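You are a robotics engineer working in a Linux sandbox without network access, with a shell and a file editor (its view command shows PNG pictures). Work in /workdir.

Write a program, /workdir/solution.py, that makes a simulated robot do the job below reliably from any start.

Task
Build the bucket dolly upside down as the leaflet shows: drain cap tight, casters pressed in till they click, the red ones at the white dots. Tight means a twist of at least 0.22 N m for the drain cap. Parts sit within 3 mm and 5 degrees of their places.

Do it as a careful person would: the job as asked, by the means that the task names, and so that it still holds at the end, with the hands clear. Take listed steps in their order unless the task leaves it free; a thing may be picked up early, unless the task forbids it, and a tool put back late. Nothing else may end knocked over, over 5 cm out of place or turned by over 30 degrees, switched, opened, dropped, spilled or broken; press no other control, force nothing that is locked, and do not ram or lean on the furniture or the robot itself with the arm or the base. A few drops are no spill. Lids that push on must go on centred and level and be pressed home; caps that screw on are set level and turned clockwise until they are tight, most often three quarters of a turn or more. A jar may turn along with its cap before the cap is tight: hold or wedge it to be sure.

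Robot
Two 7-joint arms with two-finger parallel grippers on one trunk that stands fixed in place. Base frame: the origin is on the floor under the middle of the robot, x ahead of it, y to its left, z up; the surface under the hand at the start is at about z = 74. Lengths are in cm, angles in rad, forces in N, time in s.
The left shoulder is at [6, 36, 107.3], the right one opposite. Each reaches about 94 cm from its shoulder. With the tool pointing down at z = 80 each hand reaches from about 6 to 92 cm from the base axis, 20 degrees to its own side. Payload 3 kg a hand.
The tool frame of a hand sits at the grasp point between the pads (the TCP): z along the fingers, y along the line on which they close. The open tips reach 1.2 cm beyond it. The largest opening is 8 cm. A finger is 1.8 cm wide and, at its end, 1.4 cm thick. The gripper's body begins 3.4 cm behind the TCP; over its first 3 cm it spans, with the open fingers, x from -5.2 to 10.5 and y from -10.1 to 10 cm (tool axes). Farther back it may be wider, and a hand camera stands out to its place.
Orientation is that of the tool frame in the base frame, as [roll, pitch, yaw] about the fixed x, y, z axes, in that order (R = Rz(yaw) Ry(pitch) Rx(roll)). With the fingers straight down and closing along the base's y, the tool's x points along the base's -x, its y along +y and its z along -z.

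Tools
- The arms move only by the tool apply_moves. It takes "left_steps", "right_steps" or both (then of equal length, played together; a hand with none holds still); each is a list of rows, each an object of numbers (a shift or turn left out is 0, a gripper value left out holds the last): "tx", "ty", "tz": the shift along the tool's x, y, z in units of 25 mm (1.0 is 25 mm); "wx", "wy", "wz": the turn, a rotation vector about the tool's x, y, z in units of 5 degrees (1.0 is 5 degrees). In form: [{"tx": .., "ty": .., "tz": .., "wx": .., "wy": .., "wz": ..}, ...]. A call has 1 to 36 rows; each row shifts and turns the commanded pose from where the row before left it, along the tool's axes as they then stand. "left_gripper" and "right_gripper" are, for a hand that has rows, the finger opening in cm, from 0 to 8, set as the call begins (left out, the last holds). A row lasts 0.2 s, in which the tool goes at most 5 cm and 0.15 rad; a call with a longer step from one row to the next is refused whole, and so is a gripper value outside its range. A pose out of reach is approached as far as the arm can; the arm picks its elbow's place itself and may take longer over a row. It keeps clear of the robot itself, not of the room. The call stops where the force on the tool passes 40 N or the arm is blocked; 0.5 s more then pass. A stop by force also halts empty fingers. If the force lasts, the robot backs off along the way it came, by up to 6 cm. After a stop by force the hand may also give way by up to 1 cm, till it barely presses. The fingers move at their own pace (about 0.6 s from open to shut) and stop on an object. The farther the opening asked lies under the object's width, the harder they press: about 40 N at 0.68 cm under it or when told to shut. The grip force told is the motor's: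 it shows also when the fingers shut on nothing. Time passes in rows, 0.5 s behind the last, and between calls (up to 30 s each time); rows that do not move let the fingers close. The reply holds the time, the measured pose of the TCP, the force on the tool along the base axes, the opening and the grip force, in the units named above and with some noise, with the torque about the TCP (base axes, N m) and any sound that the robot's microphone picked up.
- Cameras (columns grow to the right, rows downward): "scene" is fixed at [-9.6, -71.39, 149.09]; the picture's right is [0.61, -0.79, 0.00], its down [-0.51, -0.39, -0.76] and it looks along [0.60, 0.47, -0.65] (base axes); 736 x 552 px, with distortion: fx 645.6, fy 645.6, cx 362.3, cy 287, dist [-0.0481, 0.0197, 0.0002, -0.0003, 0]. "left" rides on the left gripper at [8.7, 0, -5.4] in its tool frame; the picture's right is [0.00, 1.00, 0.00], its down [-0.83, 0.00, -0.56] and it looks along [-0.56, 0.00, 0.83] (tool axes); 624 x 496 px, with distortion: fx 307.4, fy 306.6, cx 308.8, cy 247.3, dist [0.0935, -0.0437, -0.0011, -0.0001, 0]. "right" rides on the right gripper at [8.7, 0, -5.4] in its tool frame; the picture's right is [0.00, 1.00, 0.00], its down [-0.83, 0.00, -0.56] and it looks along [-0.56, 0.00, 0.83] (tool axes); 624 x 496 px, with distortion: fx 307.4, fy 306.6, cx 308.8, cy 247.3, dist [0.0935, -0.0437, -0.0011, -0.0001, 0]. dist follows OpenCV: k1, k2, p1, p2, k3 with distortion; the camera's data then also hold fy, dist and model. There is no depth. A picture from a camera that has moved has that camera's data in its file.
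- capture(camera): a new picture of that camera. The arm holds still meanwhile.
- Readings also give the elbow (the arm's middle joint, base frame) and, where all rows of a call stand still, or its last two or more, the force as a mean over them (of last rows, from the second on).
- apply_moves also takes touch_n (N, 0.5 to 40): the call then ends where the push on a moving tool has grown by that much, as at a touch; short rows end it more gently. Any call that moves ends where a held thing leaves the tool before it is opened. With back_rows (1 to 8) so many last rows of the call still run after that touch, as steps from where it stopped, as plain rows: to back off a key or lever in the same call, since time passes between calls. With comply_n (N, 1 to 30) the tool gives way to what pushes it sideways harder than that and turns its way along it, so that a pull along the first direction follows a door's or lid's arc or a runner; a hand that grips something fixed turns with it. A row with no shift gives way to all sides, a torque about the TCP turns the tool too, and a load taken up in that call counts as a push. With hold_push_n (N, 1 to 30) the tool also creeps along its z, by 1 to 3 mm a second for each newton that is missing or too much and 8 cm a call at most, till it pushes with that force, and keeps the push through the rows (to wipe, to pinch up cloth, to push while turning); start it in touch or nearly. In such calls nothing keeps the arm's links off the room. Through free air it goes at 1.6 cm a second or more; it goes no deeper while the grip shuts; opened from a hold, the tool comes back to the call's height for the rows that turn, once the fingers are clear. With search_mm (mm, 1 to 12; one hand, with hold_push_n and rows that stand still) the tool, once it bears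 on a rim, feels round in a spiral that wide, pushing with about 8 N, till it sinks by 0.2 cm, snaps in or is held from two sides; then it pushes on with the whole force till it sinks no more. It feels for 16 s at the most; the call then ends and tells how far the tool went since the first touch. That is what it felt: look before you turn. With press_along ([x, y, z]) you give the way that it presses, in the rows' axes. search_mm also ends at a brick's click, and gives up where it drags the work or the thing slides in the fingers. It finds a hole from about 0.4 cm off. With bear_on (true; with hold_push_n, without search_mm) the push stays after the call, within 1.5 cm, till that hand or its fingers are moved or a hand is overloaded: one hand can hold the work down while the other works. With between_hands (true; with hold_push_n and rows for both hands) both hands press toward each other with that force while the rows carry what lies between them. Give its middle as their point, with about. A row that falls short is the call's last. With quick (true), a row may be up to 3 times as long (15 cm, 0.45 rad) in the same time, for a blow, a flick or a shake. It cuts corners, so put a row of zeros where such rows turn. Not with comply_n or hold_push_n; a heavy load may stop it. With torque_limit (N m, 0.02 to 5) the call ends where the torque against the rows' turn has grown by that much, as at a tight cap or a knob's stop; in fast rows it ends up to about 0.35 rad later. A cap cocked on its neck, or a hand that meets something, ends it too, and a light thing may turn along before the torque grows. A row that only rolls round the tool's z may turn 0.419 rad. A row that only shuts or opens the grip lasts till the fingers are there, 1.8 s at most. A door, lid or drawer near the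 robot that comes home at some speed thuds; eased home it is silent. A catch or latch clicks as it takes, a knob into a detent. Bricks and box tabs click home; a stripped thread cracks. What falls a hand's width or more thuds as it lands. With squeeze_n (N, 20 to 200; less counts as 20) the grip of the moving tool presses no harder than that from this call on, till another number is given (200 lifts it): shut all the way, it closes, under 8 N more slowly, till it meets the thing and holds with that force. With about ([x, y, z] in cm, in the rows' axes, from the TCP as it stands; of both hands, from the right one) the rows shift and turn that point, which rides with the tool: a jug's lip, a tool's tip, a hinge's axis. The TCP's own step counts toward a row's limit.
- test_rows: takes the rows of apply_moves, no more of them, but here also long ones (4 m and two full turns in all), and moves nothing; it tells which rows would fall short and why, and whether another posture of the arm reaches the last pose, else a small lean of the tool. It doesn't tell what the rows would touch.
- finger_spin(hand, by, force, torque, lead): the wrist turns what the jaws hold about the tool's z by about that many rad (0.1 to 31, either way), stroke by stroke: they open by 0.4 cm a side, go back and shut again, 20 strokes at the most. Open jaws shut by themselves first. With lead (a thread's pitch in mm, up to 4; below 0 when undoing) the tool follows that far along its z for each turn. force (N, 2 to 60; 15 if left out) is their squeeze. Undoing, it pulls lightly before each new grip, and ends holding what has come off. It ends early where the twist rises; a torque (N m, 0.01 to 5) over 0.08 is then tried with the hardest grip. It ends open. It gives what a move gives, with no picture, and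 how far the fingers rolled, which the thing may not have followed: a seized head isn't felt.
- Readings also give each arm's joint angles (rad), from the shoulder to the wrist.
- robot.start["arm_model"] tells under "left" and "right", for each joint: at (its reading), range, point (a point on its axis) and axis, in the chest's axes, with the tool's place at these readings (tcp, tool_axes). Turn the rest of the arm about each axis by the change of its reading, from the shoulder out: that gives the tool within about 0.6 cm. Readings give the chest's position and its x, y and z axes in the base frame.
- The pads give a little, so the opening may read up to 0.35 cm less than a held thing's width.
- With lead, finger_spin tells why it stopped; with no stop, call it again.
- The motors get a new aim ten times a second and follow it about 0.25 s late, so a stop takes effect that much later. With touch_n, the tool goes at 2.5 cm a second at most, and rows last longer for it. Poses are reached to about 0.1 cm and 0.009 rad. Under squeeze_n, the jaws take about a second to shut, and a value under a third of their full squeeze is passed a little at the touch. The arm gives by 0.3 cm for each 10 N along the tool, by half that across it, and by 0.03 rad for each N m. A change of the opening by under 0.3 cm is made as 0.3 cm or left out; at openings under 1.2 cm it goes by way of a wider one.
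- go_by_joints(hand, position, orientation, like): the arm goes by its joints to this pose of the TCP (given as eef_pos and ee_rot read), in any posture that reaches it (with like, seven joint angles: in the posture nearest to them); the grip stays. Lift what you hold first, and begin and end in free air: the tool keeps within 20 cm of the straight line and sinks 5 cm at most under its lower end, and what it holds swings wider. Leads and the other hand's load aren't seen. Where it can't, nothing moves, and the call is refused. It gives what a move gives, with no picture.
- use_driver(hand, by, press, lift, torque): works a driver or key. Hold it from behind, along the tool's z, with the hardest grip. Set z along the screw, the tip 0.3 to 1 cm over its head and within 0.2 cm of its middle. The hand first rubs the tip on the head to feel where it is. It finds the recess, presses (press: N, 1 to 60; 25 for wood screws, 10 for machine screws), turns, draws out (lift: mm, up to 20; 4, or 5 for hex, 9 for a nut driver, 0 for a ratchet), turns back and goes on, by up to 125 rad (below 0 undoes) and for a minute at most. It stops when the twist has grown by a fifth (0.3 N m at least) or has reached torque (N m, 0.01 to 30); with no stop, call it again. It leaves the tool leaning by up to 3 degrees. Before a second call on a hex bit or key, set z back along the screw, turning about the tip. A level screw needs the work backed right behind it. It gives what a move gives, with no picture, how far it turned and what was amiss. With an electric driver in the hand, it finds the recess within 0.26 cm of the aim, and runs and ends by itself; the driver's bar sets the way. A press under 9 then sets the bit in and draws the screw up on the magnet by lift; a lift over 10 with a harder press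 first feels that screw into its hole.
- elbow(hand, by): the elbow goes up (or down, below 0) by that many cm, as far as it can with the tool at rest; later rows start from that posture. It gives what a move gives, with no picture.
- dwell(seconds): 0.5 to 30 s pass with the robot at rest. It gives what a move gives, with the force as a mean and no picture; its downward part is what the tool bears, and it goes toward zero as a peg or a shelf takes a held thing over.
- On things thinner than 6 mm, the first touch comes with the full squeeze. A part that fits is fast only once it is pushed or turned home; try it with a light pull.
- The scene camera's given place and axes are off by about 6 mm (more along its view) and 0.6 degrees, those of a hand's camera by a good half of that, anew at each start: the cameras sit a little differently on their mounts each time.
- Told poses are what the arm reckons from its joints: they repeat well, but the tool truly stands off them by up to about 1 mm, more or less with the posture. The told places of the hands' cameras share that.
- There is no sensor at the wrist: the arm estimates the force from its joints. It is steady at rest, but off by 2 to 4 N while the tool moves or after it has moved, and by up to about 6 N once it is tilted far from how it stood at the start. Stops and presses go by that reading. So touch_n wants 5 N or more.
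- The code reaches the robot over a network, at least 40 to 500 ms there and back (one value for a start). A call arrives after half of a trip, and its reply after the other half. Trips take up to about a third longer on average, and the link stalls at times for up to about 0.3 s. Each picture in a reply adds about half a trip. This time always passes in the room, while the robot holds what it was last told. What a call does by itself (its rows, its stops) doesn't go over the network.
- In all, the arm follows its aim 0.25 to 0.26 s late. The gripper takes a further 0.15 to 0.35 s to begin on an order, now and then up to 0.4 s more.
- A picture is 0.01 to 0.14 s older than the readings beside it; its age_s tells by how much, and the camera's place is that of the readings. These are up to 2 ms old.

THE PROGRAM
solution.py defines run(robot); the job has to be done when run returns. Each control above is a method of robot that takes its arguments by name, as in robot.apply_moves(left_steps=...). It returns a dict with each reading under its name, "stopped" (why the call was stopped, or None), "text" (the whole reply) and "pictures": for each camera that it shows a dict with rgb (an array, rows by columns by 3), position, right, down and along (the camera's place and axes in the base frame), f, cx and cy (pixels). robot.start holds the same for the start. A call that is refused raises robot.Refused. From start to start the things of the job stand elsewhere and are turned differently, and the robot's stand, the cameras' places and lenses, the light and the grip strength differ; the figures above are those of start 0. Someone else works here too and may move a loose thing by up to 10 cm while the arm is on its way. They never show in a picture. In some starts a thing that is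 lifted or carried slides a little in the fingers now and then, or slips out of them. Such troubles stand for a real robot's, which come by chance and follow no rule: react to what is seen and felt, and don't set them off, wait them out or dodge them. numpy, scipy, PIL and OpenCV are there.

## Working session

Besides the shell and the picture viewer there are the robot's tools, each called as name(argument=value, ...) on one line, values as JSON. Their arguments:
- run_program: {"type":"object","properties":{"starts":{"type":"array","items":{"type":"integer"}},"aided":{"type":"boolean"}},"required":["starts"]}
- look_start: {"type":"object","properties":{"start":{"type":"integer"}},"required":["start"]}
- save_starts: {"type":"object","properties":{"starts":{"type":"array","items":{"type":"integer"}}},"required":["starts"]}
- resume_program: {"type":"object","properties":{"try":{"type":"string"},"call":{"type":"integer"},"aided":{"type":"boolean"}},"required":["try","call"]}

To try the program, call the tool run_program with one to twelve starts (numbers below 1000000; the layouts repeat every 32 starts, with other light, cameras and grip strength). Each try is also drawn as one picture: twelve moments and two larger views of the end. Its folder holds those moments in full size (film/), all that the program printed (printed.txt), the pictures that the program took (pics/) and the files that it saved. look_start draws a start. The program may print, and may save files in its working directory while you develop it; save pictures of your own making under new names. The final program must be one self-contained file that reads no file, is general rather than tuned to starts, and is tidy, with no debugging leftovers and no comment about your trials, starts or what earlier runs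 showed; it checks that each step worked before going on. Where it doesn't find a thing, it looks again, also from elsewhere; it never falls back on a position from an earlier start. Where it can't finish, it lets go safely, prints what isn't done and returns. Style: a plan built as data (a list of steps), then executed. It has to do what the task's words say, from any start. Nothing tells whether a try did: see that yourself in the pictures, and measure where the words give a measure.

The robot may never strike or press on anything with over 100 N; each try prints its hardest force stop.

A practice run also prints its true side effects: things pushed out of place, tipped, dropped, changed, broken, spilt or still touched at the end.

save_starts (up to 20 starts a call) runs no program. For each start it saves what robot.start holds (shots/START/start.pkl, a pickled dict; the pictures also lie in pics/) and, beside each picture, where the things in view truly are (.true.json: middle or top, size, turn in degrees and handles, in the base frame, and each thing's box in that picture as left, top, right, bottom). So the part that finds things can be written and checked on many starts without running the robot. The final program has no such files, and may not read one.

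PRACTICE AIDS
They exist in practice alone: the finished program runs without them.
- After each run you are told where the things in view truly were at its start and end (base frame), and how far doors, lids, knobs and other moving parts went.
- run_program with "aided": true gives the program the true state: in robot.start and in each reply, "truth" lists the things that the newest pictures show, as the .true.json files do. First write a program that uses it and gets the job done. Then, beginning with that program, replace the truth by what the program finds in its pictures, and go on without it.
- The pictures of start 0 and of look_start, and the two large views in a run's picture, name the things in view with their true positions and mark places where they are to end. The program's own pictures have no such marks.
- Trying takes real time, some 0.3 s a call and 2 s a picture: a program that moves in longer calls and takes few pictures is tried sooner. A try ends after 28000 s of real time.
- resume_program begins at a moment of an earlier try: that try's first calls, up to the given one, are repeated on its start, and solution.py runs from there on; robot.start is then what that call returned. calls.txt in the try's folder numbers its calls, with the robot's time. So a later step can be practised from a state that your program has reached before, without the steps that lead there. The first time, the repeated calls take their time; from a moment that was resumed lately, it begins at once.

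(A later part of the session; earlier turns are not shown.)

```bash
cd /workdir; cat src/c_vision.py src/d_search.py
```

```text
# ------------------------------------------------------------------ pictures

# For each material the ramps (0, 1, 1, 0) of its log brightness, red over green and green over blue,
# all against the table's.
ANY, GREY = (-9, -8, 8, 9), (-0.14, -0.07, 0.07, 0.14)
STUFFS = {
    "green": (ANY, (-9, -8, -0.4, -0.2), ANY),
    "wood": (ANY, (0.1, 0.18, 0.36, 0.46), (0.12, 0.24, 0.6, 0.8)),
    "red": (ANY, (0.4, 0.7, 8, 9), (-0.6, -0.4, 0.15, 0.3)),
    "orange": (ANY, (0.33, 0.48, 8, 9), (0.12, 0.3, 8, 9)),
    "yellow": (ANY, (-0.05, 0.05, 0.35, 0.5), (0.6, 0.85, 8, 9)),
    "black": ((-9, -8, -0.95, -0.5), (-0.3, -0.1, 0.15, 0.5), (-0.3, -0.15, 0.1, 0.25)),
    "white": ((-0.25, 0.2, 8, 9), GREY, GREY),
    "steel": ((-2, -1.2, -0.3, 0.1), GREY, GREY),
    "tyre": ((-1.2, -0.8, -0.1, 0.15), (-0.14, -0.07, 0.04, 0.12), (-0.2, -0.12, -0.04, -0.005)),
    "paper": ((-0.4, -0.1, 8, 9), (-0.01, 0.015, 0.07, 0.12), (-0.01, 0.02, 0.1, 0.16)),
}


class View:
    """A hand camera's picture, undistorted, with its edge maps and the fingers masked."""

    def __init__(self, picture, hand, tool, opening, correction, table, neutral=None):
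        self.hand, self.tool = hand, tool
        self.told = pose(picture["position"], Rotation.from_matrix(
            np.stack([picture["right"], picture["down"], picture["along"]], 1)).as_matrix())
        self.focal = np.array([picture["f"], picture.get("fy", picture["f"])], float)
        self.centre = np.array([picture["cx"], picture["cy"]], float)
        self.correct(correction)
        K = np.array([[self.focal[0], 0, self.centre[0]], [0, self.focal[1], self.centre[1]], [0, 0, 1]])
        height, width = picture["rgb"].shape[:2]
        maps = cv2.initUndistortRectifyMap(K, np.array(picture.get("dist", np.zeros(5)), float), None, K,
                                           (width, height), cv2.CV_32FC1)
        self.rgb = cv2.remap(np.asarray(picture["rgb"], np.float32), *maps, cv2.INTER_CUBIC,
                             borderMode=cv2.BORDER_REPLICATE).clip(0, 255)
        self.clear = ((maps[0] > 3) & (maps[0] < width - 4) & (maps[1] > 3) & (maps[1] < height - 4)).astype(np.uint8)
        self.clear[:3] = self.clear[-3:] = self.clear[:, :3] = self.clear[:, -3:] = 0
        self.fingers = finger_model(opening)
        self.clear &= 1 - self.cover(self.fingers, tool, 5)
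        self.smooth = cv2.GaussianBlur(self.rgb, (0, 0), 0.7)
        self.du, self.dv = (cv2.Scharr(self.smooth, -1, *d, scale=1 / 32) for d in ((1, 0), (0, 1)))
        self.noise = max(0.7, float(np.median(np.linalg.norm(self.du[::3, ::3], axis=2))))
        r, g, b = np.moveaxis(np.log(self.smooth + 4), 2, 0)
        self.tones = np.stack([(r + g + b) / 3, r - g, g - b], -1)
        self.neutral = self.table_tone(table, neutral)
        self.tones -= self.neutral
        self.grains, self.stuffs = {}, {}

    def table_tone(self, table, otherwise):
        """The bare table's tone, against which colours are told."""
        spots = np.stack(np.meshgrid(np.arange(42, 84.0), np.arange(-55, 45.0), [table]), -1).reshape(-1, 3)
        tones = sample(self.tones, self.pixels(spots[self.shows(spots)]))
        tones = tones[(tones[:, 0] > 4.2) & (np.abs(tones[:, 1:]).max(1) < 0.16)]
        if otherwise is not None and len(tones) < 500:
            return otherwise
        return np.median(tones if len(tones) else self.tones.reshape(-1, 3), 0)

    def stuff(self, name):
        """How much each pixel looks like a material, from 0 to 1."""
        if name not in self.stuffs:
            tones = cv2.GaussianBlur(self.tones, (0, 0), 1.2) if name in ("tyre", "paper") else self.tones
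            self.stuffs[name] = self.clear * np.prod(
                [np.interp(tones[..., i], ramp, (0, 1, 1, 0)) for i, ramp in enumerate(STUFFS[name])], 0).astype(np.float32)
        return self.stuffs[name]

    def correct(self, correction):
        self.camera = self.told @ correction
        self.eye = self.camera[:3, 3]

    def local(self, points):
        return (np.asarray(points, float) - self.eye) @ self.camera[:3, :3]

    def pixels(self, points):
        p = self.local(points)
        return p[..., :2] / np.maximum(p[..., 2:], 0.5) * self.focal + self.centre

    def scale(self, point):
        """Pixels per cm at a point."""
        return self.focal[0] / max(self.local(point)[2], 0.5)

    def rays(self, pixels):
        flat = (np.asarray(pixels, float) - self.centre) / self.focal
        return unit(np.concatenate([flat, np.ones(flat.shape[:-1] + (1,))], -1) @ self.camera[:3, :3].T)

    def at_height(self, pixels, height):
        way = self.rays(pixels)
        return self.eye + way * (height - self.eye[2]) / np.minimum(way[..., 2:], -0.05)

    def cover(self, model, T, grow=0):
        """A mask of the pixels that the hulls of a model's solids take."""
        mask = np.zeros(self.rgb.shape[:2], np.uint8)
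        for solid in model.solids:
            corners = self.pixels(apply(T @ solid.frame, solid.hull())).clip(-5000, 5000)
            cv2.fillConvexPoly(mask, cv2.convexHull(np.round(corners).astype(np.int32)), 1)
        return cv2.dilate(mask, np.ones((2 * grow + 1,) * 2, np.uint8))

    def shows(self, points, mask=None):
        return sample(self.clear if mask is None else mask, self.pixels(points), cv2.INTER_NEAREST) > 0

    def grain(self, blur):
        """The edges' directions as doubled angles, about 1 long on a sharp edge and 0 where there is none."""
        if blur not in self.grains:
            if blur:
                self.grains[blur] = cv2.GaussianBlur(self.grain(0), (0, 0), blur) * np.hypot(1, blur / 1.2)
            else:
                du, dv = (d - 0.8 * cv2.GaussianBlur(d, (0, 0), 3) for d in (self.du, self.dv))
                uu, vv, uv = (np.einsum("ijk,ijk->ij", a, b) for a, b in ((du, du), (dv, dv), (du, dv)))
                level = uu + vv + 0.5 * cv2.GaussianBlur(uu + vv, (0, 0), 2.5) + (2.5 * self.noise) ** 2
                self.grains[0] = np.stack([uu - vv, 2 * uv], -1) * (1.3 * self.clear / level)[..., None].astype(np.float32)
        return self.grains[blur]


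def sample(image, pixels, how=cv2.INTER_LINEAR):
    """An image's values at pixels of any shape, 0 outside it."""
    flat = np.asarray(pixels, np.float32).reshape(-1, 2)
    padded = np.zeros((-(-(len(flat) + 1) // 256) * 256, 2), np.float32)
    padded[:len(flat)] = flat.clip(-9999, 9999)
    values = cv2.remap(image, padded.reshape(-1, 256, 2), None, how).reshape((len(padded),) + image.shape[2:])
    return values[:len(flat)].reshape(np.shape(pixels)[:-1] + image.shape[2:])


# ------------------------------------------------------------------ fitting models to edges

def seen_edges(model, T, view, others=()):
    """The model's edge points that the view can show: places, pixels, normals in the picture, weights."""
    points, tangents, weights = model.outline(apply(inverse(T), view.eye))
    points, tangents = apply(T, points), tangents @ T[:3, :3].T
    keep = view.shows(points)
    for other, where in others:
        back = inverse(where)
        keep[keep] = ~other.hides(apply(back, points[keep]), apply(back, view.eye))
    points, tangents = points[keep], tangents[keep]
    pixels = view.pixels(points)
    along = view.pixels(points + 0.01 * tangents) - pixels
    stretch = np.linalg.norm(along, axis=1) / 0.01 / view.focal[0] * view.local(points)[:, 2]
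    along = unit(along)
    return points, pixels, np.stack([-along[:, 1], along[:, 0]], 1), weights[keep] * np.minimum(stretch, 1)


def edge_offsets(model, T, view, reach, others=()):
    """For each edge point: its place, the pixels to the nearest strong edge, their change per cm, a weight."""
    points, pixels, normals, weights = seen_edges(model, T, view, others)
    steps = np.arange(-reach - 1, reach + 1.01, 0.5)
    line = pixels[:, None] + steps[None, :, None] * normals[:, None]
    du, dv = sample(view.du, line), sample(view.dv, line)
    nu, nv = normals[:, 0, None, None], normals[:, 1, None, None]
    across, lengthwise = np.linalg.norm(du * nu + dv * nv, axis=2), np.linalg.norm(dv * nu - du * nv, axis=2)
    before, here, after = across[:, :-2], across[:, 1:-1], across[:, 2:]
    peaks = (here >= before) & (here > after) & (lengthwise[:, 1:-1] < 0.6 * here) & (here > 1.5 * view.noise)
    merit = peaks * np.sqrt(here) * np.exp(-0.5 * (steps[1:-1] / (0.6 * reach)) ** 2)
    pick = np.arange(len(points)), merit.argmax(1)
    offsets = steps[1:-1][pick[1]] + 0.25 * (after - before)[pick] / np.maximum((2 * here - before - after)[pick], 1e-6)
    weights = weights * peaks[pick] * here[pick] / (here[pick] + 5 * view.noise)
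    p = view.local(points)
    slope = normals * view.focal / p[:, 2:]
    slope = np.c_[slope, -np.sum(slope * p[:, :2], 1) / p[:, 2]] @ view.camera[:3, :3].T
    return points, np.where(weights > 0, offsets, 0), slope, weights


def robust(offsets, reach):
    return 1 / (1 + (offsets / max(0.6, 0.35 * reach)) ** 2) ** 2


def solve_edges(rows, offsets, weights, reach, stiffness, drift):
    """Robust least squares for a step; stiffness pulls the total (drift + step) back to zero."""
    step = np.zeros(rows.shape[1])
    for _ in range(4):
        w = 0.25 * weights * robust(offsets - rows @ step, reach)
        step = np.linalg.solve((rows.T * w) @ rows + np.diag(stiffness + 1e-3), (rows.T * w) @ offsets - stiffness * drift)
    return step


def stepped(T, step, pivot):
    R = turn(step[3:])
    return pose(pivot + R @ (T[:3, 3] - pivot) + step[:3], R @ T[:3, :3])


FREE = (3, 3, 3, 0.5, 0.5, 0.5)
LEVEL = (3, 3, 0.5, 1e-4, 1e-4, 0.5)
SEATED = (3, 3, 0.01, 1e-4, 1e-4, 0.5)


def fit(model, T, views, spread=FREE, reaches=(5, 3, 2, 1.5), others=(), axes=np.eye(3)):
    """Moves a pose till the model's edges lie on the pictures' edges.

    The spread is how far it may be off: three shifts along the axes and three turns about them.
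    """
    stiffness, drift = 1 / np.array(spread, float) ** 2, np.zeros(6)
    for reach in reaches:
        points, offsets, slopes, weights = (np.concatenate(column) for column in zip(
            *(edge_offsets(model, T, view, reach, others) for view in views)))
        pivot = apply(T, model.middle)
        rows = np.c_[slopes @ axes, np.cross(points - pivot, slopes) @ axes]
        step = solve_edges(rows, offsets, weights, reach, stiffness, drift)
        T, drift = stepped(T, np.r_[axes @ step[:3], axes @ step[3:]], pivot), drift + step
    return T


def support(model, T, views, others=()):
    """How well the pictures' edges bear out a pose, from 0 to about 1; edges of one direction alone count little."""
    hit, whole = np.zeros((2, 2, 2))
    for view in views:
        _, pixels, normals, weights = seen_edges(model, T, view, others)
        merits = np.sum(sample(view.grain(0), pixels) * doubled(normals), 1)
        normals = unit(np.c_[normals, np.zeros(len(normals))] @ view.camera[:2, :3].T)
        hit += (normals.T * weights * merits) @ normals
        whole += (normals.T * weights) @ normals
    weak, strong = np.sort(np.linalg.eigvals(np.linalg.solve(whole + 5 * np.eye(2), hit)).real)
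    return 0.7 * weak + 0.3 * strong


def doubled(normals):
    return np.stack([normals[..., 0] ** 2 - normals[..., 1] ** 2, 2 * normals[..., 0] * normals[..., 1]], -1)


def calibrate(model, poses, views, correction):
    """Fits a level thing's pose together with the error of the camera's mount; gives both.

    It begins from the poses at which each view by itself shows the thing.
    """
    stiffness = 1 / np.array(SEATED + (0.3, 0.3, 0.3, 0.006, 0.006, 0.006)) ** 2
    T, drift = poses[0], np.r_[np.zeros(6), correction[:3, 3], turn_vector(correction[:3, :3])]
    for reach in (20, 5, 4, 3, 2, 1.5, 1.5):
        pivot, found = apply(T, model.middle), []
        for view, own_pose in zip(views, poses):
            view.correct(correction)
            seen, offsets, slopes, weights = edge_offsets(model, own_pose, view, min(reach, 5))
            points = apply(T @ inverse(own_pose), seen)
            own = -slopes @ view.camera[:3, :3]
            found.append((np.c_[slopes, np.cross(points - pivot, slopes), own, np.cross(view.local(points), own)],
                          offsets + np.sum(slopes * (seen - points), 1), weights))
        step = solve_edges(*(np.concatenate(column) for column in zip(*found)), reach, stiffness, drift)
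        T, drift = stepped(T, step[:6], pivot), drift + step
        poses, correction = [T] * len(views), correction @ pose(step[6:9], turn(step[9:]))
    for view in views:
        view.correct(correction)
    return T, correction


# ------------------------------------------------------------------ finding things

AREA = ((31, 100), (-76, 66))  # the spans of x and y in which things are sought
SURE, DOUBTFUL = 0.45, 0.25  # ratings of a fit


def sphere(count):
    z = 1 - (2 * np.arange(count) + 1) / count
    a = np.arange(count) * np.pi * (3 - 5 ** 0.5)
    return np.stack([np.sqrt(1 - z * z) * np.cos(a), np.sqrt(1 - z * z) * np.sin(a), z], 1)


def spins(count):
    return turn(np.arange(count)[:, None] * 2 * np.pi / count * Z)


def attitudes(ups, turns):
    """Orientations in which each of these directions of a thing points up, turned about the vertical."""
    return np.concatenate([spins(turns) @ aligning(unit(up), Z) for up in ups])


def lattice(area, step, height=0.0):
    return np.stack(np.meshgrid(np.arange(*area[0], step), np.arange(*area[1], step), [height], indexing="ij"), -1)[:, :, 0]


class Kind:
    """A sort of thing: its shape, the colour by which it is spotted, and how it may lie."""

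    SIGHTS = sphere(160)

    def __init__(self, name, model, stuff, anchor, blob, usual, upset=None, detail=56):
        self.name, self.model, self.stuff, self.detail = name, model, stuff, detail
        self.anchor, self.blob = np.array(anchor, float), blob  # middle and radius of the coloured patch
        self.usual, self.upset = usual, usual if upset is None else upset  # orientations; those after a fall

    @cached_property
    def sketches(self):
        """For each direction of sight, a fixed number of visible edge points and coloured points."""
        model, rows = self.model, []
        patch = np.vstack([apply(s.frame, s.surface(1.5 * model.spacing)) for s in model.solids if s.stuff == self.stuff])
        for sight in self.SIGHTS:
            eye = model.middle + sight * (25 + 2 * model.radius)
            points, tangents, weights = model.outline(eye, 1.3)
            weights = weights * np.linalg.norm(np.cross(tangents, sight), axis=1)
            picks = np.searchsorted(np.cumsum(weights) / weights.sum(), (np.arange(self.detail) + 0.5) / self.detail)
            shown = patch[~model.hides(patch, eye)]
            shown = shown if len(shown) else patch
            rows.append((points[picks], tangents[picks], shown[np.random.default_rng(0).integers(len(shown), size=16)]))
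        return [np.array(column, np.float32) for column in zip(*rows)]

    @cached_property
    def skin(self):
        return self.model.surface(0.14)

    def rises(self, orientations):
        """How high the anchor lies over the floor in these orientations."""
        return (orientations[:, 2] @ (self.anchor - self.model.points).T).max(1)

    def scores(self, R, p, views, stride):
        """Rates many poses at once (rotations, places of the anchor), so many cm apart, by edges and colour."""
        totals = np.zeros((3, len(R)))
        for view in views:
            depth = np.maximum(view.local(p)[:, 2:], 1)
            inside = np.flatnonzero((np.abs(view.pixels(p) - view.centre) < view.centre + view.focal * self.model.radius / depth).all(1))
            for i in range(0, len(inside), 4000):
                some = inside[i:i + 4000]
                pixels = 0.45 * stride * view.focal[0] / np.median(depth[some])
                totals[:, some] += self.evidence(R[some], p[some], view, min((1, 2, 4, 8), key=lambda b: abs(np.log(b / pixels))))
        return (totals[0] + 0.4 * totals[1]) / (totals[2] + 0.4)

    def evidence(self, R, p, view, blur):
        points, tangents, patches = self.sketches
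        origin = p - R @ self.anchor
        sight = ((np.einsum("nij,ni->nj", R, view.eye - origin) - self.model.middle) @ self.SIGHTS.T).argmax(1)
        Rt = (R.transpose(0, 2, 1) @ view.camera[:3, :3]).astype(np.float32)
        shift = view.local(origin).astype(np.float32)[:, None]
        focal, centre = view.focal.astype(np.float32), view.centre.astype(np.float32)
        q, t, c = points[sight] @ Rt + shift, tangents[sight] @ Rt, patches[sight] @ Rt + shift
        flat = q[..., :2] / np.maximum(q[..., 2:], 1)
        du, dv = t[..., 0] - flat[..., 0] * t[..., 2], t[..., 1] - flat[..., 1] * t[..., 2]
        pixels = flat * focal + centre
        grain = sample(view.grain(blur), pixels)
        edges = (grain[..., 0] * (dv * dv - du * du) - 2 * grain[..., 1] * du * dv) / (du * du + dv * dv + 1e-6)
        colour = sample(view.stuff(self.stuff), c[..., :2] / np.maximum(c[..., 2:], 1) * focal + centre)
        return edges.mean(1), colour.mean(1), sample(view.clear, pixels[:, ::4], cv2.INTER_NEAREST).mean(1)

    def colour(self, T, views):
        shares = []
        for view in views:
            sight = np.argmax(self.SIGHTS @ (apply(inverse(T), view.eye) - self.model.middle))
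            points = apply(T, self.sketches[2][sight])
            shares += list(sample(view.stuff(self.stuff), view.pixels(points[view.shows(points)])))
        return float(np.mean(shares)) if shares else 0.0


@dataclass(eq=False)
class Thing:
    kind: Kind
    T: np.ndarray
    rating: float = 1.0
    berth: object = None  # its place in the base, once it is set in
    home: bool = False  # mounted for good

    @property
    def middle(self):
        return apply(self.T, self.kind.model.middle)

    @property
    def solid(self):
        return self.kind.model, self.T

    @property
    def points(self):
        return apply(self.T, self.kind.model.points)

    def distance(self, points):
        return self.kind.model.distance(apply(inverse(self.T), points))

    def clashes(self, other):
        """Whether the two cannot both be where they are taken to be."""
        apart = self.middle - other.middle
        if np.linalg.norm(apart) > self.kind.model.radius + other.kind.model.radius:
            return False
        if other.kind in FLOORS:
            return np.mean(other.distance(self.points) < 0.1) > 0.7
        return np.hypot(apart[0], apart[1]) < 1.6 or np.mean(other.distance(self.points) < 0.1) > 0.3


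def best_views(views, point, count):
    """The views that show a point largest, with its surroundings in the clear."""
    ring = np.vstack([point, point + 2.0 * around(8)])
    merits = [view.shows(ring).mean() ** 3 * view.scale(point) * unit(view.eye - point)[2] for view in views]
    return [views[i] for i in np.argsort(merits)[::-1][:count] if merits[i] > 0.15 * max(merits)]


def screens(things, point):
    """The solids that may hide something at a point."""
    return [thing.solid for thing in things if np.linalg.norm(thing.middle - point) < thing.kind.model.radius + 9]


def rated(kind, T, views, others=()):
    return Thing(kind, T, support(kind.model, T, views, others) * (0.4 + 0.6 * min(1.0, kind.colour(T, views) / 0.5)))


def peaks(scores, apart, count):
    found = np.argwhere((scores == ndimage.maximum_filter(scores, int(apart) | 1)) & (scores > 0.02))
    return sorted(map(tuple, found), key=lambda ij: -scores[ij])[:count]


def colour_spots(kind, views, heights, known, count, area=AREA):
    """Places where the views agree on a patch of the kind's colour that no known thing explains."""
    step, layers = 0.5, []
    grid = lattice(area, step)
    free = [view.clear & (1 - sum((view.cover(*thing.solid) for thing in known if thing.kind not in FLOORS),
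                                  0 * view.clear).clip(0, 1)) for view in views]
    for height in heights:
        votes, seen = np.zeros((2,) + grid.shape[:2], np.float32)
        for view, mask in zip(views, free):
            pixels = view.pixels(grid + height * Z)
            weight = sample(mask, pixels, cv2.INTER_NEAREST) * np.maximum(unit(view.eye - grid - height * Z)[..., 2], 0) ** 2
            votes += weight * sample(view.stuff(kind.stuff), pixels)
            seen += weight
        inner, outer = (cv2.GaussianBlur(votes, (0, 0), k * kind.blob / step)
                        / (cv2.GaussianBlur(seen, (0, 0), k * kind.blob / step) + 0.3) for k in (0.55, 1.5))
        layers.append(inner - 0.9 * outer)
    levels = np.argmax(layers, 0)
    return [grid[ij] + heights[levels[ij]] * Z for ij in peaks(np.max(layers, 0), 1.6 * kind.blob / step, count)]


def shape_spots(kind, views, orientations, floors, count, area, step):
    """The best scoring poses on a lattice; floors gives the heights under its points."""
    grid = lattice(area, step)
    p = grid.reshape(-1, 3)
    p = p + floors(p)[:, None] * Z
    rises = kind.rises(orientations)
    scores = np.array([kind.scores(np.tile(R, (len(p), 1, 1)), p + rise * Z, views, step).reshape(grid.shape[:2])
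                       for R, rise in zip(orientations, rises)])
    best, p = scores.argmax(0), p.reshape(grid.shape)
    return [pose(p[ij] + rises[best[ij]] * Z - orientations[best[ij]] @ kind.anchor, orientations[best[ij]])
            for ij in peaks(scores.max(0), 5, count)]


def climb(kind, R, p, views, stride, spread, keeps, others=(), axes=np.eye(3)):
    """Narrows many rough poses down to the best fitting one."""
    rng = np.random.default_rng(0)
    lever = 1.8 / kind.model.radius * np.ones(3)
    scores = kind.scores(R, p, views, stride)
    for keep in keeps:
        best = np.argsort(-scores)[:keep]
        stride = max(0.6 * stride, 0.06)
        noise = rng.normal(size=(len(best), 40, 6)) * (np.arange(40) > 0)[:, None]
        noise = (noise * np.minimum(0.7 * stride * np.r_[1, 1, 1, lever], 0.4 * np.array(spread))).reshape(-1, 6)
        R = turn(noise[:, 3:] @ axes.T) @ np.repeat(R[best], 40, 0)
        p = np.repeat(p[best], 40, 0) + noise[:, :3] @ axes.T
        scores = kind.scores(R, p, views, stride).reshape(-1, 40)
        best = scores.argmax(1) + 40 * np.arange(len(scores))
        R, p, scores = R[best], p[best], scores.ravel()[best]
    tried = []
    for i in np.argsort(-scores):
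        if len(tried) < 3 and all(np.linalg.norm(R[i] - R[j]) + 0.5 * np.linalg.norm(p[i] - p[j]) > 0.25 for j in tried):
            tried.append(i)
    fitted = [fit(kind.model, pose(p[i] - R[i] @ kind.anchor, R[i]), views, spread, (4, 3, 2, 1.5), others, axes) for i in tried]
    return max((rated(kind, T, views, others) for T in fitted), key=lambda thing: thing.rating)


def search(kind, spot, views, floors, orientations, others=()):
    """The best fitting pose of a kind with its anchor near a spot, resting on one of the floors."""
    span = 0.6 * kind.blob + 0.3
    steps = np.linspace(-span, span, int(np.clip(np.sqrt(20000 / len(orientations)), 5, 15)))
    offsets = np.stack(np.meshgrid(steps, steps, floors), -1).reshape(-1, 3) + spot * (1, 1, 0)
    p = (offsets[None] + kind.rises(orientations)[:, None, None] * Z).reshape(-1, 3)
    spread = FREE if np.ptp(orientations[:, 2, 2]) > 0.01 else LEVEL
    keeps = (160, 80, 30, 12) if len(orientations) > 100 else (26, 13, 5, 3)
    return climb(kind, np.repeat(orientations, len(offsets), 0), p, views, steps[1] - steps[0], spread, keeps, others)


def refine(kind, T, views, spread, others=(), axes=np.eye(3)):
    """The best fitting pose within about the spread of a given one."""
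    steps = np.random.default_rng(0).normal(size=(1200, 6)) * spread
    stride = max(0.15, 0.4 * max(spread[:3]))
    far = climb(kind, turn(steps[:, 3:] @ axes.T) @ T[:3, :3], apply(T, kind.anchor) + steps[:, :3] @ axes.T, views,
                stride, spread, (24, 12, 6, 4), others, axes)
    near = rated(kind, fit(kind.model, T, views, spread, (6, 4, 3, 2, 1.5), others, axes), views, others)
    return far if far.rating > near.rating + 0.02 else near


def floor_heights(points, known, table):
    """The height of the rack, the base or else the table under each point."""
    heights = np.full(len(points), table)
    for thing in known:
        if thing.kind in FLOORS:
            top = apply(thing.T, thing.kind.anchor)[2]
            heights[thing.distance(points * (1, 1, 0) + (top - 0.5) * Z) < 0] = top
    return heights


def holes(kind, known):
    """The poses in which the racks take a thing of this kind."""
    return [rack.T @ pose(hole) for rack in known for hole in HOLES.get((rack.kind, kind), ())]


def rested(thing, views, known, table):
    """A fitted thing, set down on the floor or in the hole that it is nearly on, and level where it nearly is."""
    kind, T = thing.kind, thing.T
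    if kind in RINGS and T[2, 2] < 0:
        T = T @ pose(2 * kind.model.middle[2] * Z, turn(np.pi * X))
    up = T[:3, 1 if kind in CASTERS else 2]
    level = abs(up[2]) > 0.98
    if level:
        T = stepped(T, np.r_[0, 0, 0, turn_vector(aligning(up, np.sign(up[2]) * Z))], apply(T, kind.model.middle))
    points = apply(T, kind.model.points)
    floors = [hole[2, 3] for hole in holes(kind, known) if np.linalg.norm((hole - T)[:2, 3]) < 0.8 and T[2, 2] > 0.9]
    gap = min((points[:, 2].min() - floor for floor in floors or floor_heights(points[::9], known, table)), key=abs)
    if abs(gap) > 0.8:
        return thing
    ray = sum(unit(view.eye - thing.middle) for view in views)
    others = screens([other for other in known if other is not thing], thing.middle)
    T = fit(kind.model, shifted(T, -gap * ray / ray[2]), views, SEATED if level else (1, 1, 0.05, 0.05, 0.05, 0.3), (4, 3, 2, 1.5), others)
    found = rated(kind, T, views, others)
    return found if found.rating > thing.rating - (0.06 if gap > -0.3 else 0.15) else thing


def candidates(kind, views, known, table, wanted, upset, area):
    """Fits of a kind, wherever there is a sign of one."""
    orientations = kind.upset if upset else kind.usual
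    for hole in holes(kind, known):
        spot = apply(hole, kind.anchor * Z)
        if best_views(views, spot, 3):
            R = spins(60 if kind.anchor[0] else 1)
            yield climb(kind, R, hole[:3, 3] + R @ kind.anchor, best_views(views, spot, 3), 0.35, LOOSE, (8, 4, 3), screens(known, spot))
    if kind.blob < 2:
        spots = [apply(T, kind.anchor) for T in shape_spots(
            kind, views, orientations, lambda p: floor_heights(p, known, table), 3 * wanted + 12, area, 0.5 if upset else 0.35)]
    else:
        heights = table + np.array((1.5, 4, 6.5) if kind.anchor[2] > 5 else (kind.anchor[2], kind.anchor[2] + 3))
        spots = colour_spots(kind, views, heights, known, 2 * wanted + (12 if kind is K_GREY else 3), area)
    for spot in spots:
        if best_views(views, spot, 3):
            floors = np.unique(floor_heights(spot + np.vstack([0 * Z, 2 * around(6)]), known, table))
            chosen = best_views(views, spot, 3)
            yield rested(search(kind, spot, chosen, floors, orientations, screens(known, spot)), chosen, known, table)


def find_all(kind, views, known, table, wanted, upset=False, area=AREA):
    """Up to so many things of a kind that are not among the known ones, the surest first."""
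    kept = []
    for thing in sorted(candidates(kind, views, known, table, wanted, upset, area), key=lambda t: -t.rating):
        if thing.rating > DOUBTFUL and not any(thing.clashes(other) for other in known + kept):
            kept.append(thing)
    return kept[:wanted]


LOOSE = (0.15, 0.15, 0.15, 0.04, 0.04, 0.3)  # the spread of a thing that stands in a hole
UPRIGHT = np.eye(3)[None]
TOPPLED = np.concatenate([attitudes([Z, -Z], 1), attitudes([X + 0.12 * Z], 24)])
CASTER_UPS = unit([Y, -Y, X - 0.13 * Z, -X - 0.18 * Z, -X + 0.62 * Z])
TUMBLED = np.concatenate([attitudes(CASTER_UPS, 36),
                          attitudes([up for up in sphere(60) if -0.6 < up[2] < 0.7], 18)])
TIPPED = np.concatenate([UPRIGHT, attitudes([X + 4 * Z, X + 1.8 * Z, X + Z, X], 16)])

K_BASE = Kind("base", BASE, "green", PLATE * Z, 12, spins(180)[:36])
K_CASTER_RACK = Kind("caster rack", CASTER_RACK, "wood", 2.8 * Z, 9, spins(72)[:36])
K_SLEEVE_RACK = Kind("sleeve rack", SLEEVE_RACK, "wood", 2.0 * Z, 8, spins(72)[:36])
K_LEAFLET = Kind("leaflet", LEAFLET, "paper", LEAFLET.middle, 14, turn(np.linspace(-0.45, 0.45, 23)[:, None] * Z), detail=120)
K_STRAINER = Kind("strainer", STRAINER, "steel", 2.0 * Z, 1.2, UPRIGHT, TOPPLED)
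K_GASKET = Kind("gasket", GASKET, "orange", 0.4 * Z, 2.6, UPRIGHT, TIPPED)
K_CAP = Kind("drain cap", CAP, "yellow", 2.2 * Z, 2.2, spins(36)[:18], attitudes([Z, -Z, X, Y, X + Y, X - Y, X - Z], 24))
K_BUMPER = Kind("bumper", BUMPER, "black", 0.9 * Z, 3.2, UPRIGHT, TIPPED)
K_SLEEVE = Kind("sleeve", SLEEVE, "white", 2.7 * Z, 1.2, UPRIGHT, TOPPLED)
K_RED = Kind("red caster", RED_CASTER, "red", WHEEL, 2.3, TUMBLED)
K_GREY = Kind("grey caster", GREY_CASTER, "tyre", WHEEL, 2.3, TUMBLED)

FLOORS = (K_BASE, K_CASTER_RACK, K_SLEEVE_RACK)
CASTERS, RINGS = (K_RED, K_GREY), (K_GASKET, K_BUMPER)
ROUND = RINGS + (K_STRAINER, K_SLEEVE)
HOLES = {(K_CASTER_RACK, K_RED): CASTER_HOLES, (K_CASTER_RACK, K_GREY): CASTER_HOLES, (K_SLEEVE_RACK, K_SLEEVE): SLEEVE_HOLES}
```

```bash
cd /workdir; cat tmp/trace.py build.sh tmp/v.sh tmp/ed.py tmp/lk.py; ls runs/017_start0 | head -30; wc -l runs/017_start*/log.txt
```

```text
# ---- development trace
import pickle, time, traceback, json
np.set_printoptions(precision=2, suppress=True, linewidth=220)
_log = open('log.txt', 'w'); _S = dict(n=0, cell=None, depth=0, looks=[], truth=[], t0=time.time())
def L(*a): print(f"{_S['n']:4d}", ' ' * _S['depth'], *a, file=_log, flush=True)
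def fmt(T): return f"{T[:3,3].round(2).tolist()} up{T[:3,2].round(2).tolist()} yaw{np.degrees(np.arctan2(T[1,0],T[0,0])):.1f}"
NAMES={'bumper':'rubber bumper','sleeve':'caster sleeve','strainer':'drain strainer','gasket':'drain gasket','drain cap':'drain cap','grey caster':'plain caster','red caster':'braked caster','base':'base'}
def terr(kind, T):
    c = apply(T, kind.model.middle)
    tr = [t for t in _S['truth'] if NAMES.get(kind.name, '?') in t['name']]
    if not tr: return ''
    t = min(tr, key=lambda t: np.linalg.norm(c - t['centre']))
    if kind in CASTERS: P = apply(T, kind.model.points); c = (P.min(0) + P.max(0)) / 2; c = apply(T, kind.model.middle)
    return f"TRUTH d{(c - t['centre']).round(2).tolist()} tilt{t['tilt']} yaw{t['yaw']}" if np.linalg.norm(c - t['centre']) < 12 else ''
_call = Cell.call
def call(self, name, **k):
    _S['cell'] = self; _S['n'] += 1
    r = _call(self, name, **k)
    if name == 'capture':
        _S['truth'] = r.get('truth') or []
        return r
    h = 'left' if 'left_steps' in k or k.get('hand') == 'left' else 'right'
    txt = ';'.join(l for l in r['text'].split('\n') if not l.startswith(('left_', 'right_', 'chest', 'time', 'stops so', 'left joints', 'right joints')))
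    opts = {a: (round(b, 2) if isinstance(b, float) else b) for a, b in k.items() if not a.endswith('steps') and a != 'press_along'}
    L(f". {h[0]}{len(k.get(h+'_steps', []))}", opts or '', f"p{r[h+'_eef_pos']} F{r[h+'_ft_force']} Mz{r[h+'_moment'][2]} w{r[h+'_gripper_width']} t{r['time']}", f"q{np.round(r[h+'_joint angles'],1).tolist()}".replace(' ','') if len(k.get(h+'_steps', [])) > 2 and 'touch_n' not in k else '', txt.replace('the force on the tool changed by as much as was asked','TOUCH').split('; the commanded')[0][:200], ' '.join(l for l in r['text'].split('\n') if 'heard' in l))
    return r
Cell.call = call
_look = Arm.look
def look(self):
    v = _look(self)
    _S['looks'].append(dict(n=_S['n'], hand=self.side, tool=self.tool, opening=self.opening, correction=self.correction, neutral=self.neutral, truth=_S['truth'],
        load=(self.load.kind.name, self.inside) if self.load else None, things=[(t.kind.name, t.T, t.home) for t in self.cell.things]))
    pickle.dump(_S['looks'], open('looks.pkl', 'wb'))
    v.n = _S['n']; L('look', self.side, self.tool[:3, 3].round(1))
    return v
Arm.look = look
def wrap(owner, name, before=None, after=None):
    f = getattr(owner, name) if owner else globals()[name]
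    def g(*a, **k):
        if before: L(f"{name}:", before(*a, **k))
        _S['depth'] += 1
        try: r = f(*a, **k)
        except Mishap as m:
            if not getattr(m, 'told', 0): L('MISHAP', m); m.told = 1
            raise
        finally: _S['depth'] -= 1
        if after: L(f"{name} =", after(r, *a, **k))
        return r
    setattr(owner, name, g) if owner else globals().__setitem__(name, g)
    return f, g
th = lambda t: f"{t.kind.name} r{t.rating:.2f} {fmt(t.T)} {terr(t.kind, t.T)}" if t else None
lean = lambda T: int(np.degrees(np.arccos(-T[2, 2].clip(-1, 1))))
mv = lambda m: f"{m.thing.kind.name} at {m.thing.middle.round(1)} {m.arm.side} cost {m.cost:.1f} w{m.width:.2f}/{m.wide:.2f} lean {lean(m.thing.T @ m.grasp)},{lean(m.berth.T @ m.goal)} -> {m.berth.host.kind.name if m.berth.host else 'table'} {m.berth.T[:3,3].round(1)}"
wrap(None, 'refine', after=lambda r, kind, T, *a, **k: f'base {r.rating:.2f} {r.T[:2,3]}' if kind is K_BASE else th(r) + f" moved {(r.T - T)[:3,3].round(2)} {np.degrees(turn_vector(r.T[:3,:3] @ T[:3,:3].T)).round(1)}")
wrap(None, 'find_all', after=lambda r, kind, *a, **k: f"{kind.name} " + ' '.join(f"{t.middle.round(0)}r{t.rating:.2f}" for t in r))
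wrap(None, 'calibrate', after=lambda r, m, T, views, *a: f"{fmt(r[0])} C{r[1][:3,3].round(2)} {np.degrees(turn_vector(r[1][:3,:3])).round(2)} {np.array([support(m, r[0], [v]) for v in views])}")
wrap(Cell, 'find_floor', after=lambda r, *a: th(r)); wrap(Cell, 'find_leaflet', after=lambda r, *a: th(r))
def _b(c, floor, views): _S['T'] = floor.T; return floor.kind.name
wrap(Cell, 'refit', after=lambda r, c, floor, views: f"{fmt(floor.T)} s{support(floor.kind.model, floor.T, views, [t.solid for t in c.things if t.berth] + [(a.load.kind.model, a.held) for a in c.arms if a.load]):.2f}")
wrap(Cell, 'locate', after=lambda r, c, t, v: f"{r} {th(t)}")
wrap(Cell, 'examine', before=lambda c, t: th(t), after=lambda r, *a: th(r))
wrap(Cell, 'seek', before=lambda c, kinds: [(k.name, c.missing(k)) for k in kinds])
wrap(None, 'sighted', before=lambda c, m: mv(m), after=lambda r, *a: r)
for _n in ('take', 'enter', 'set_down'): wrap(None, _n, before=lambda *a: '')
wrap(None, 'tamp', before=lambda *a: '', after=lambda r, *a: r); wrap(None, 'put_away', before=lambda *a: '')
def _b(arm, views): _S['in'] = arm.inside; return ''
wrap(None, 'regard_load', before=_b, after=lambda r, arm, v: f"in tool: d{(apply(arm.inside, arm.load.kind.model.middle) - apply(_S['in'], arm.load.kind.model.middle)).round(2)} {np.degrees(turn_vector(arm.inside[:3,:3] @ _S['in'][:3,:3].T)).round(1)}")
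wrap(None, 'aim', after=lambda r, *a: fmt(r))
wrap(None, 'seated', after=lambda r, *a: r)
_fit = fit
def fit(model, T, views, *a, **k):
    import sys
    r = _fit(model, T, views, *a, **k); who = sys._getframe(1).f_code.co_name
    if who in ('seated', 'regard_load'):
        kind = [q for q in STOCK if q.model is model][0]; o = a[2] if len(a) > 2 else ()
        L('snug', f"r{rated(kind, r, views, o).rating:.2f} moved {(r - T)[:3,3].round(2)} yaw {np.degrees(turn_vector(r[:3,:3] @ T[:3,:3].T))[2]:.1f}", terr(kind, r), 'PRIOR', terr(kind, T)[6:28])
    return r
wrap(None, 'run_down', after=lambda r, *a: r); wrap(None, 'tighten', after=lambda r, *a: r)
def _step(c, s):
    pickle.dump(dict(n=_S['n'], task=s.task, things=[(t.kind.name, t.T, t.rating, t.berth.local if t.berth else None, t.home) for t in c.things], arms=[(a.correction, a.neutral) for a in c.arms]), open(f"state{_S['n']:04d}.pkl", 'wb'))
    return f"===== {s.task}  real {time.time() - _S['t0']:.0f}s cpu {time.process_time():.0f}s"
wrap(None, 'carry_out', before=_step)
wrap(None, 'lay_out', before=lambda c: '=====')
_run = run
def run(robot):
    try:
        if RESUME:
            st = pickle.loads(RESUME); _S['n'] = st['n']
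            kinds = {k.name: k for k in FLOORS + (K_LEAFLET,) + tuple(STOCK)}
            def bearings(cell):
                cell.things = [Thing(kinds[n], T, r, b, home) for n, T, r, b, home in st['things']]
                cell.base = cell.things[0]
                for t in cell.things: t.berth = None if t.berth is None else Berth(t.berth, cell.base)
                for a, (c, n) in zip(cell.arms, st['arms']): a.correction, a.neutral = c, n
            globals()['get_bearings'] = bearings; globals()['lay_out'] = lambda c: None
            _persist = persist; skip = [s.task for s in PLAN[:[s.task for s in PLAN].index(st['task'])]]
            globals()['persist'] = lambda c, n, f, *a: True if a and a[0].task in skip else _persist(c, n, f, *a)
        if STOP:
            _co = carry_out
            def co(c, s):
                if s.task.startswith(STOP): raise SystemError('stop')
                return _co(c, s)
            globals()['carry_out'] = co
        _run(robot)
    except Exception:
        L(traceback.format_exc()); print(traceback.format_exc()[-900:])
    L(f"end real {time.time() - _S['t0']:.0f}s cpu {time.process_time():.0f}s")
#!/bin/bash
# ./build.sh            final program
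# ./build.sh dev [statefile|-] [stop task]   with trace
cd /workdir
cat src/*.py > solution.py
if [ "$1" = dev ]; then
python3 - "$2" "$3" >> solution.py <<'P'
import sys
f=sys.argv[1]
print('RESUME =',repr(open(f,'rb').read()) if f not in('','-') else None); print('STOP =',repr(sys.argv[2]))
P
cat tmp/trace.py >> solution.py
fi
python3 -m pyflakes solution.py 2>/dev/null | head; python3 -m py_compile solution.py
#!/bin/bash
# v.sh RUN from to [grep-v pattern] : compact log
awk -v a=$2 -v b=$3 '$1>=a && $1<=b' /workdir/runs/$1/log.txt | grep -v " look \| refine = base${4:+\|$4}" | sed -e "s/'[a-z]*_gripper'/g/; s/'//g; s/np.float64//g; s/, /,/g; s/  */ /g; s/squeeze_n: 200,//; s/ hand)/)/; s/out of reach,approached as far as the arm can/OOR/" | cut -c1-${W:-200}
def sub(f,*pairs):
    f=f if '/' in f else [g for g in __import__('glob').glob('/workdir/src/*.py') if g.split('/')[-1].startswith(f)][0]
    s=open(f).read()
    for a,b in zip(pairs[::2],pairs[1::2]):
        assert s.count(a)==1,(s.count(a),a)
        s=s.replace(a,b)
    open(f,'w').write(s)
def redef(f,name,text):
    """replace a top-level def or a method by name"""
    import re
    f=[g for g in __import__('glob').glob('/workdir/src/*.py') if g.split('/')[-1].startswith(f)][0]
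    L=open(f).read().split('\n')
    idx=[i for i,l in enumerate(L) if re.match(rf'\s*def {name}\(',l)]
    assert len(idx)==1,(name,idx)
    i=idx[0];ind=len(L[i])-len(L[i].lstrip());j=i+1
    while j<len(L) and (not L[j].strip() or len(L[j])-len(L[j].lstrip())>ind): j+=1
    while not L[j-1].strip(): j-=1
    new=text.strip('\n').split('\n') if text.strip() else []
    if not new:
        while j<len(L) and not L[j].strip(): j+=1
    L[i:j]=new
    open(f,'w').write('\n'.join(L))
import sys; sys.path.insert(0,'/workdir')
from dev import *
KINDS={k.name:k for k in FLOORS+(K_LEAFLET,)+tuple(STOCK)}
def rundir(r): return sorted(glob.glob(f'/workdir/runs/{r}*' if '_' not in str(r) else f'/workdir/runs/{r}'))[-1]
_c={}
def looks(r):
    if r not in _c: _c[r]={l['n']:l for l in pickle.load(open(rundir(r)+'/looks.pkl','rb'))}
    return _c[r]
def LV(r,n,corr=None):
    l=looks(r)[n];F=sorted(glob.glob(rundir(r)+'/pics/*.json'),key=lambda f:int(f.split('/')[-1].split('_')[0]));F=[f for f in F if 'true' not in f];f=F[len(F)-len(looks(r))+list(looks(r)).index(n)][:-5]
    p=json.load(open(f+'.json'));p['rgb']=cv2.imread(f+'.png')[:,:,::-1]
    v=View(p,l['hand'],l['tool'],l['opening'],l['correction'] if corr is None else corr,74.,l['neutral']);v.n=n
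    v.things=[Thing(KINDS[k],T,home=h) for k,T,h in l['things']];v.truth=l['truth']
    v.load=Thing(KINDS[l['load'][0]],l['tool']@l['load'][1]) if l['load'] else None
    return v
def lab(im,t): cv2.putText(im,str(t),(4,16),0,.55,(0,255,255),2); return im
if __name__=='__main__':
    # lk.py RUN n[:kind|load|x,y,z][:halfcm] ...
    r=sys.argv[1];ims=[]
    for a in sys.argv[2:]:
        a=a.split(':');v=LV(r,int(a[0]));what=a[1] if len(a)>1 else ''
        items=[t.solid for t in v.things+([v.load] if v.load else []) if t.kind is not K_LEAFLET]
        if a[-1]=='n': items=[];a=a[:-1]
        if not what: im=cv2.resize(draw(v,items,s=1),(400,400*496//624));im=np.vstack([im,np.zeros((400-im.shape[0],400,3),np.uint8)])
        else:
            c=v.load.middle if what=='load' else np.array(eval(what),float) if ',' in what else min([t for t in v.things if t.kind.name.startswith(what)],key=lambda t:np.linalg.norm(t.middle-v.tool[:3,3])).middle
            h=v.scale(c)*(float(a[2]) if len(a)>2 else 4);im=cv2.resize(draw(v,items,c,h,200/h),(400,400))
        ims.append(lab(im,a[0]))
    cv2.imwrite('/workdir/tmp/a.png',grid(ims,min(4,len(ims))))
calls.txt
film
film.png
log.txt
looks.pkl
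pics
printed.txt
solution.py
state0079.pkl
state0097.pkl
state0115.pkl
state0165.pkl
state0200.pkl
state0222.pkl
state0254.pkl
state0277.pkl
state0295.pkl
state0312.pkl
state0331.pkl
state0348.pkl
state0368.pkl
state0382.pkl
state0399.pkl
state0415.pkl
state0433.pkl
state0455.pkl
   926 runs/017_start0/log.txt
   153 runs/017_start1/log.txt
   506 runs/017_start2/log.txt
  1585 total
```

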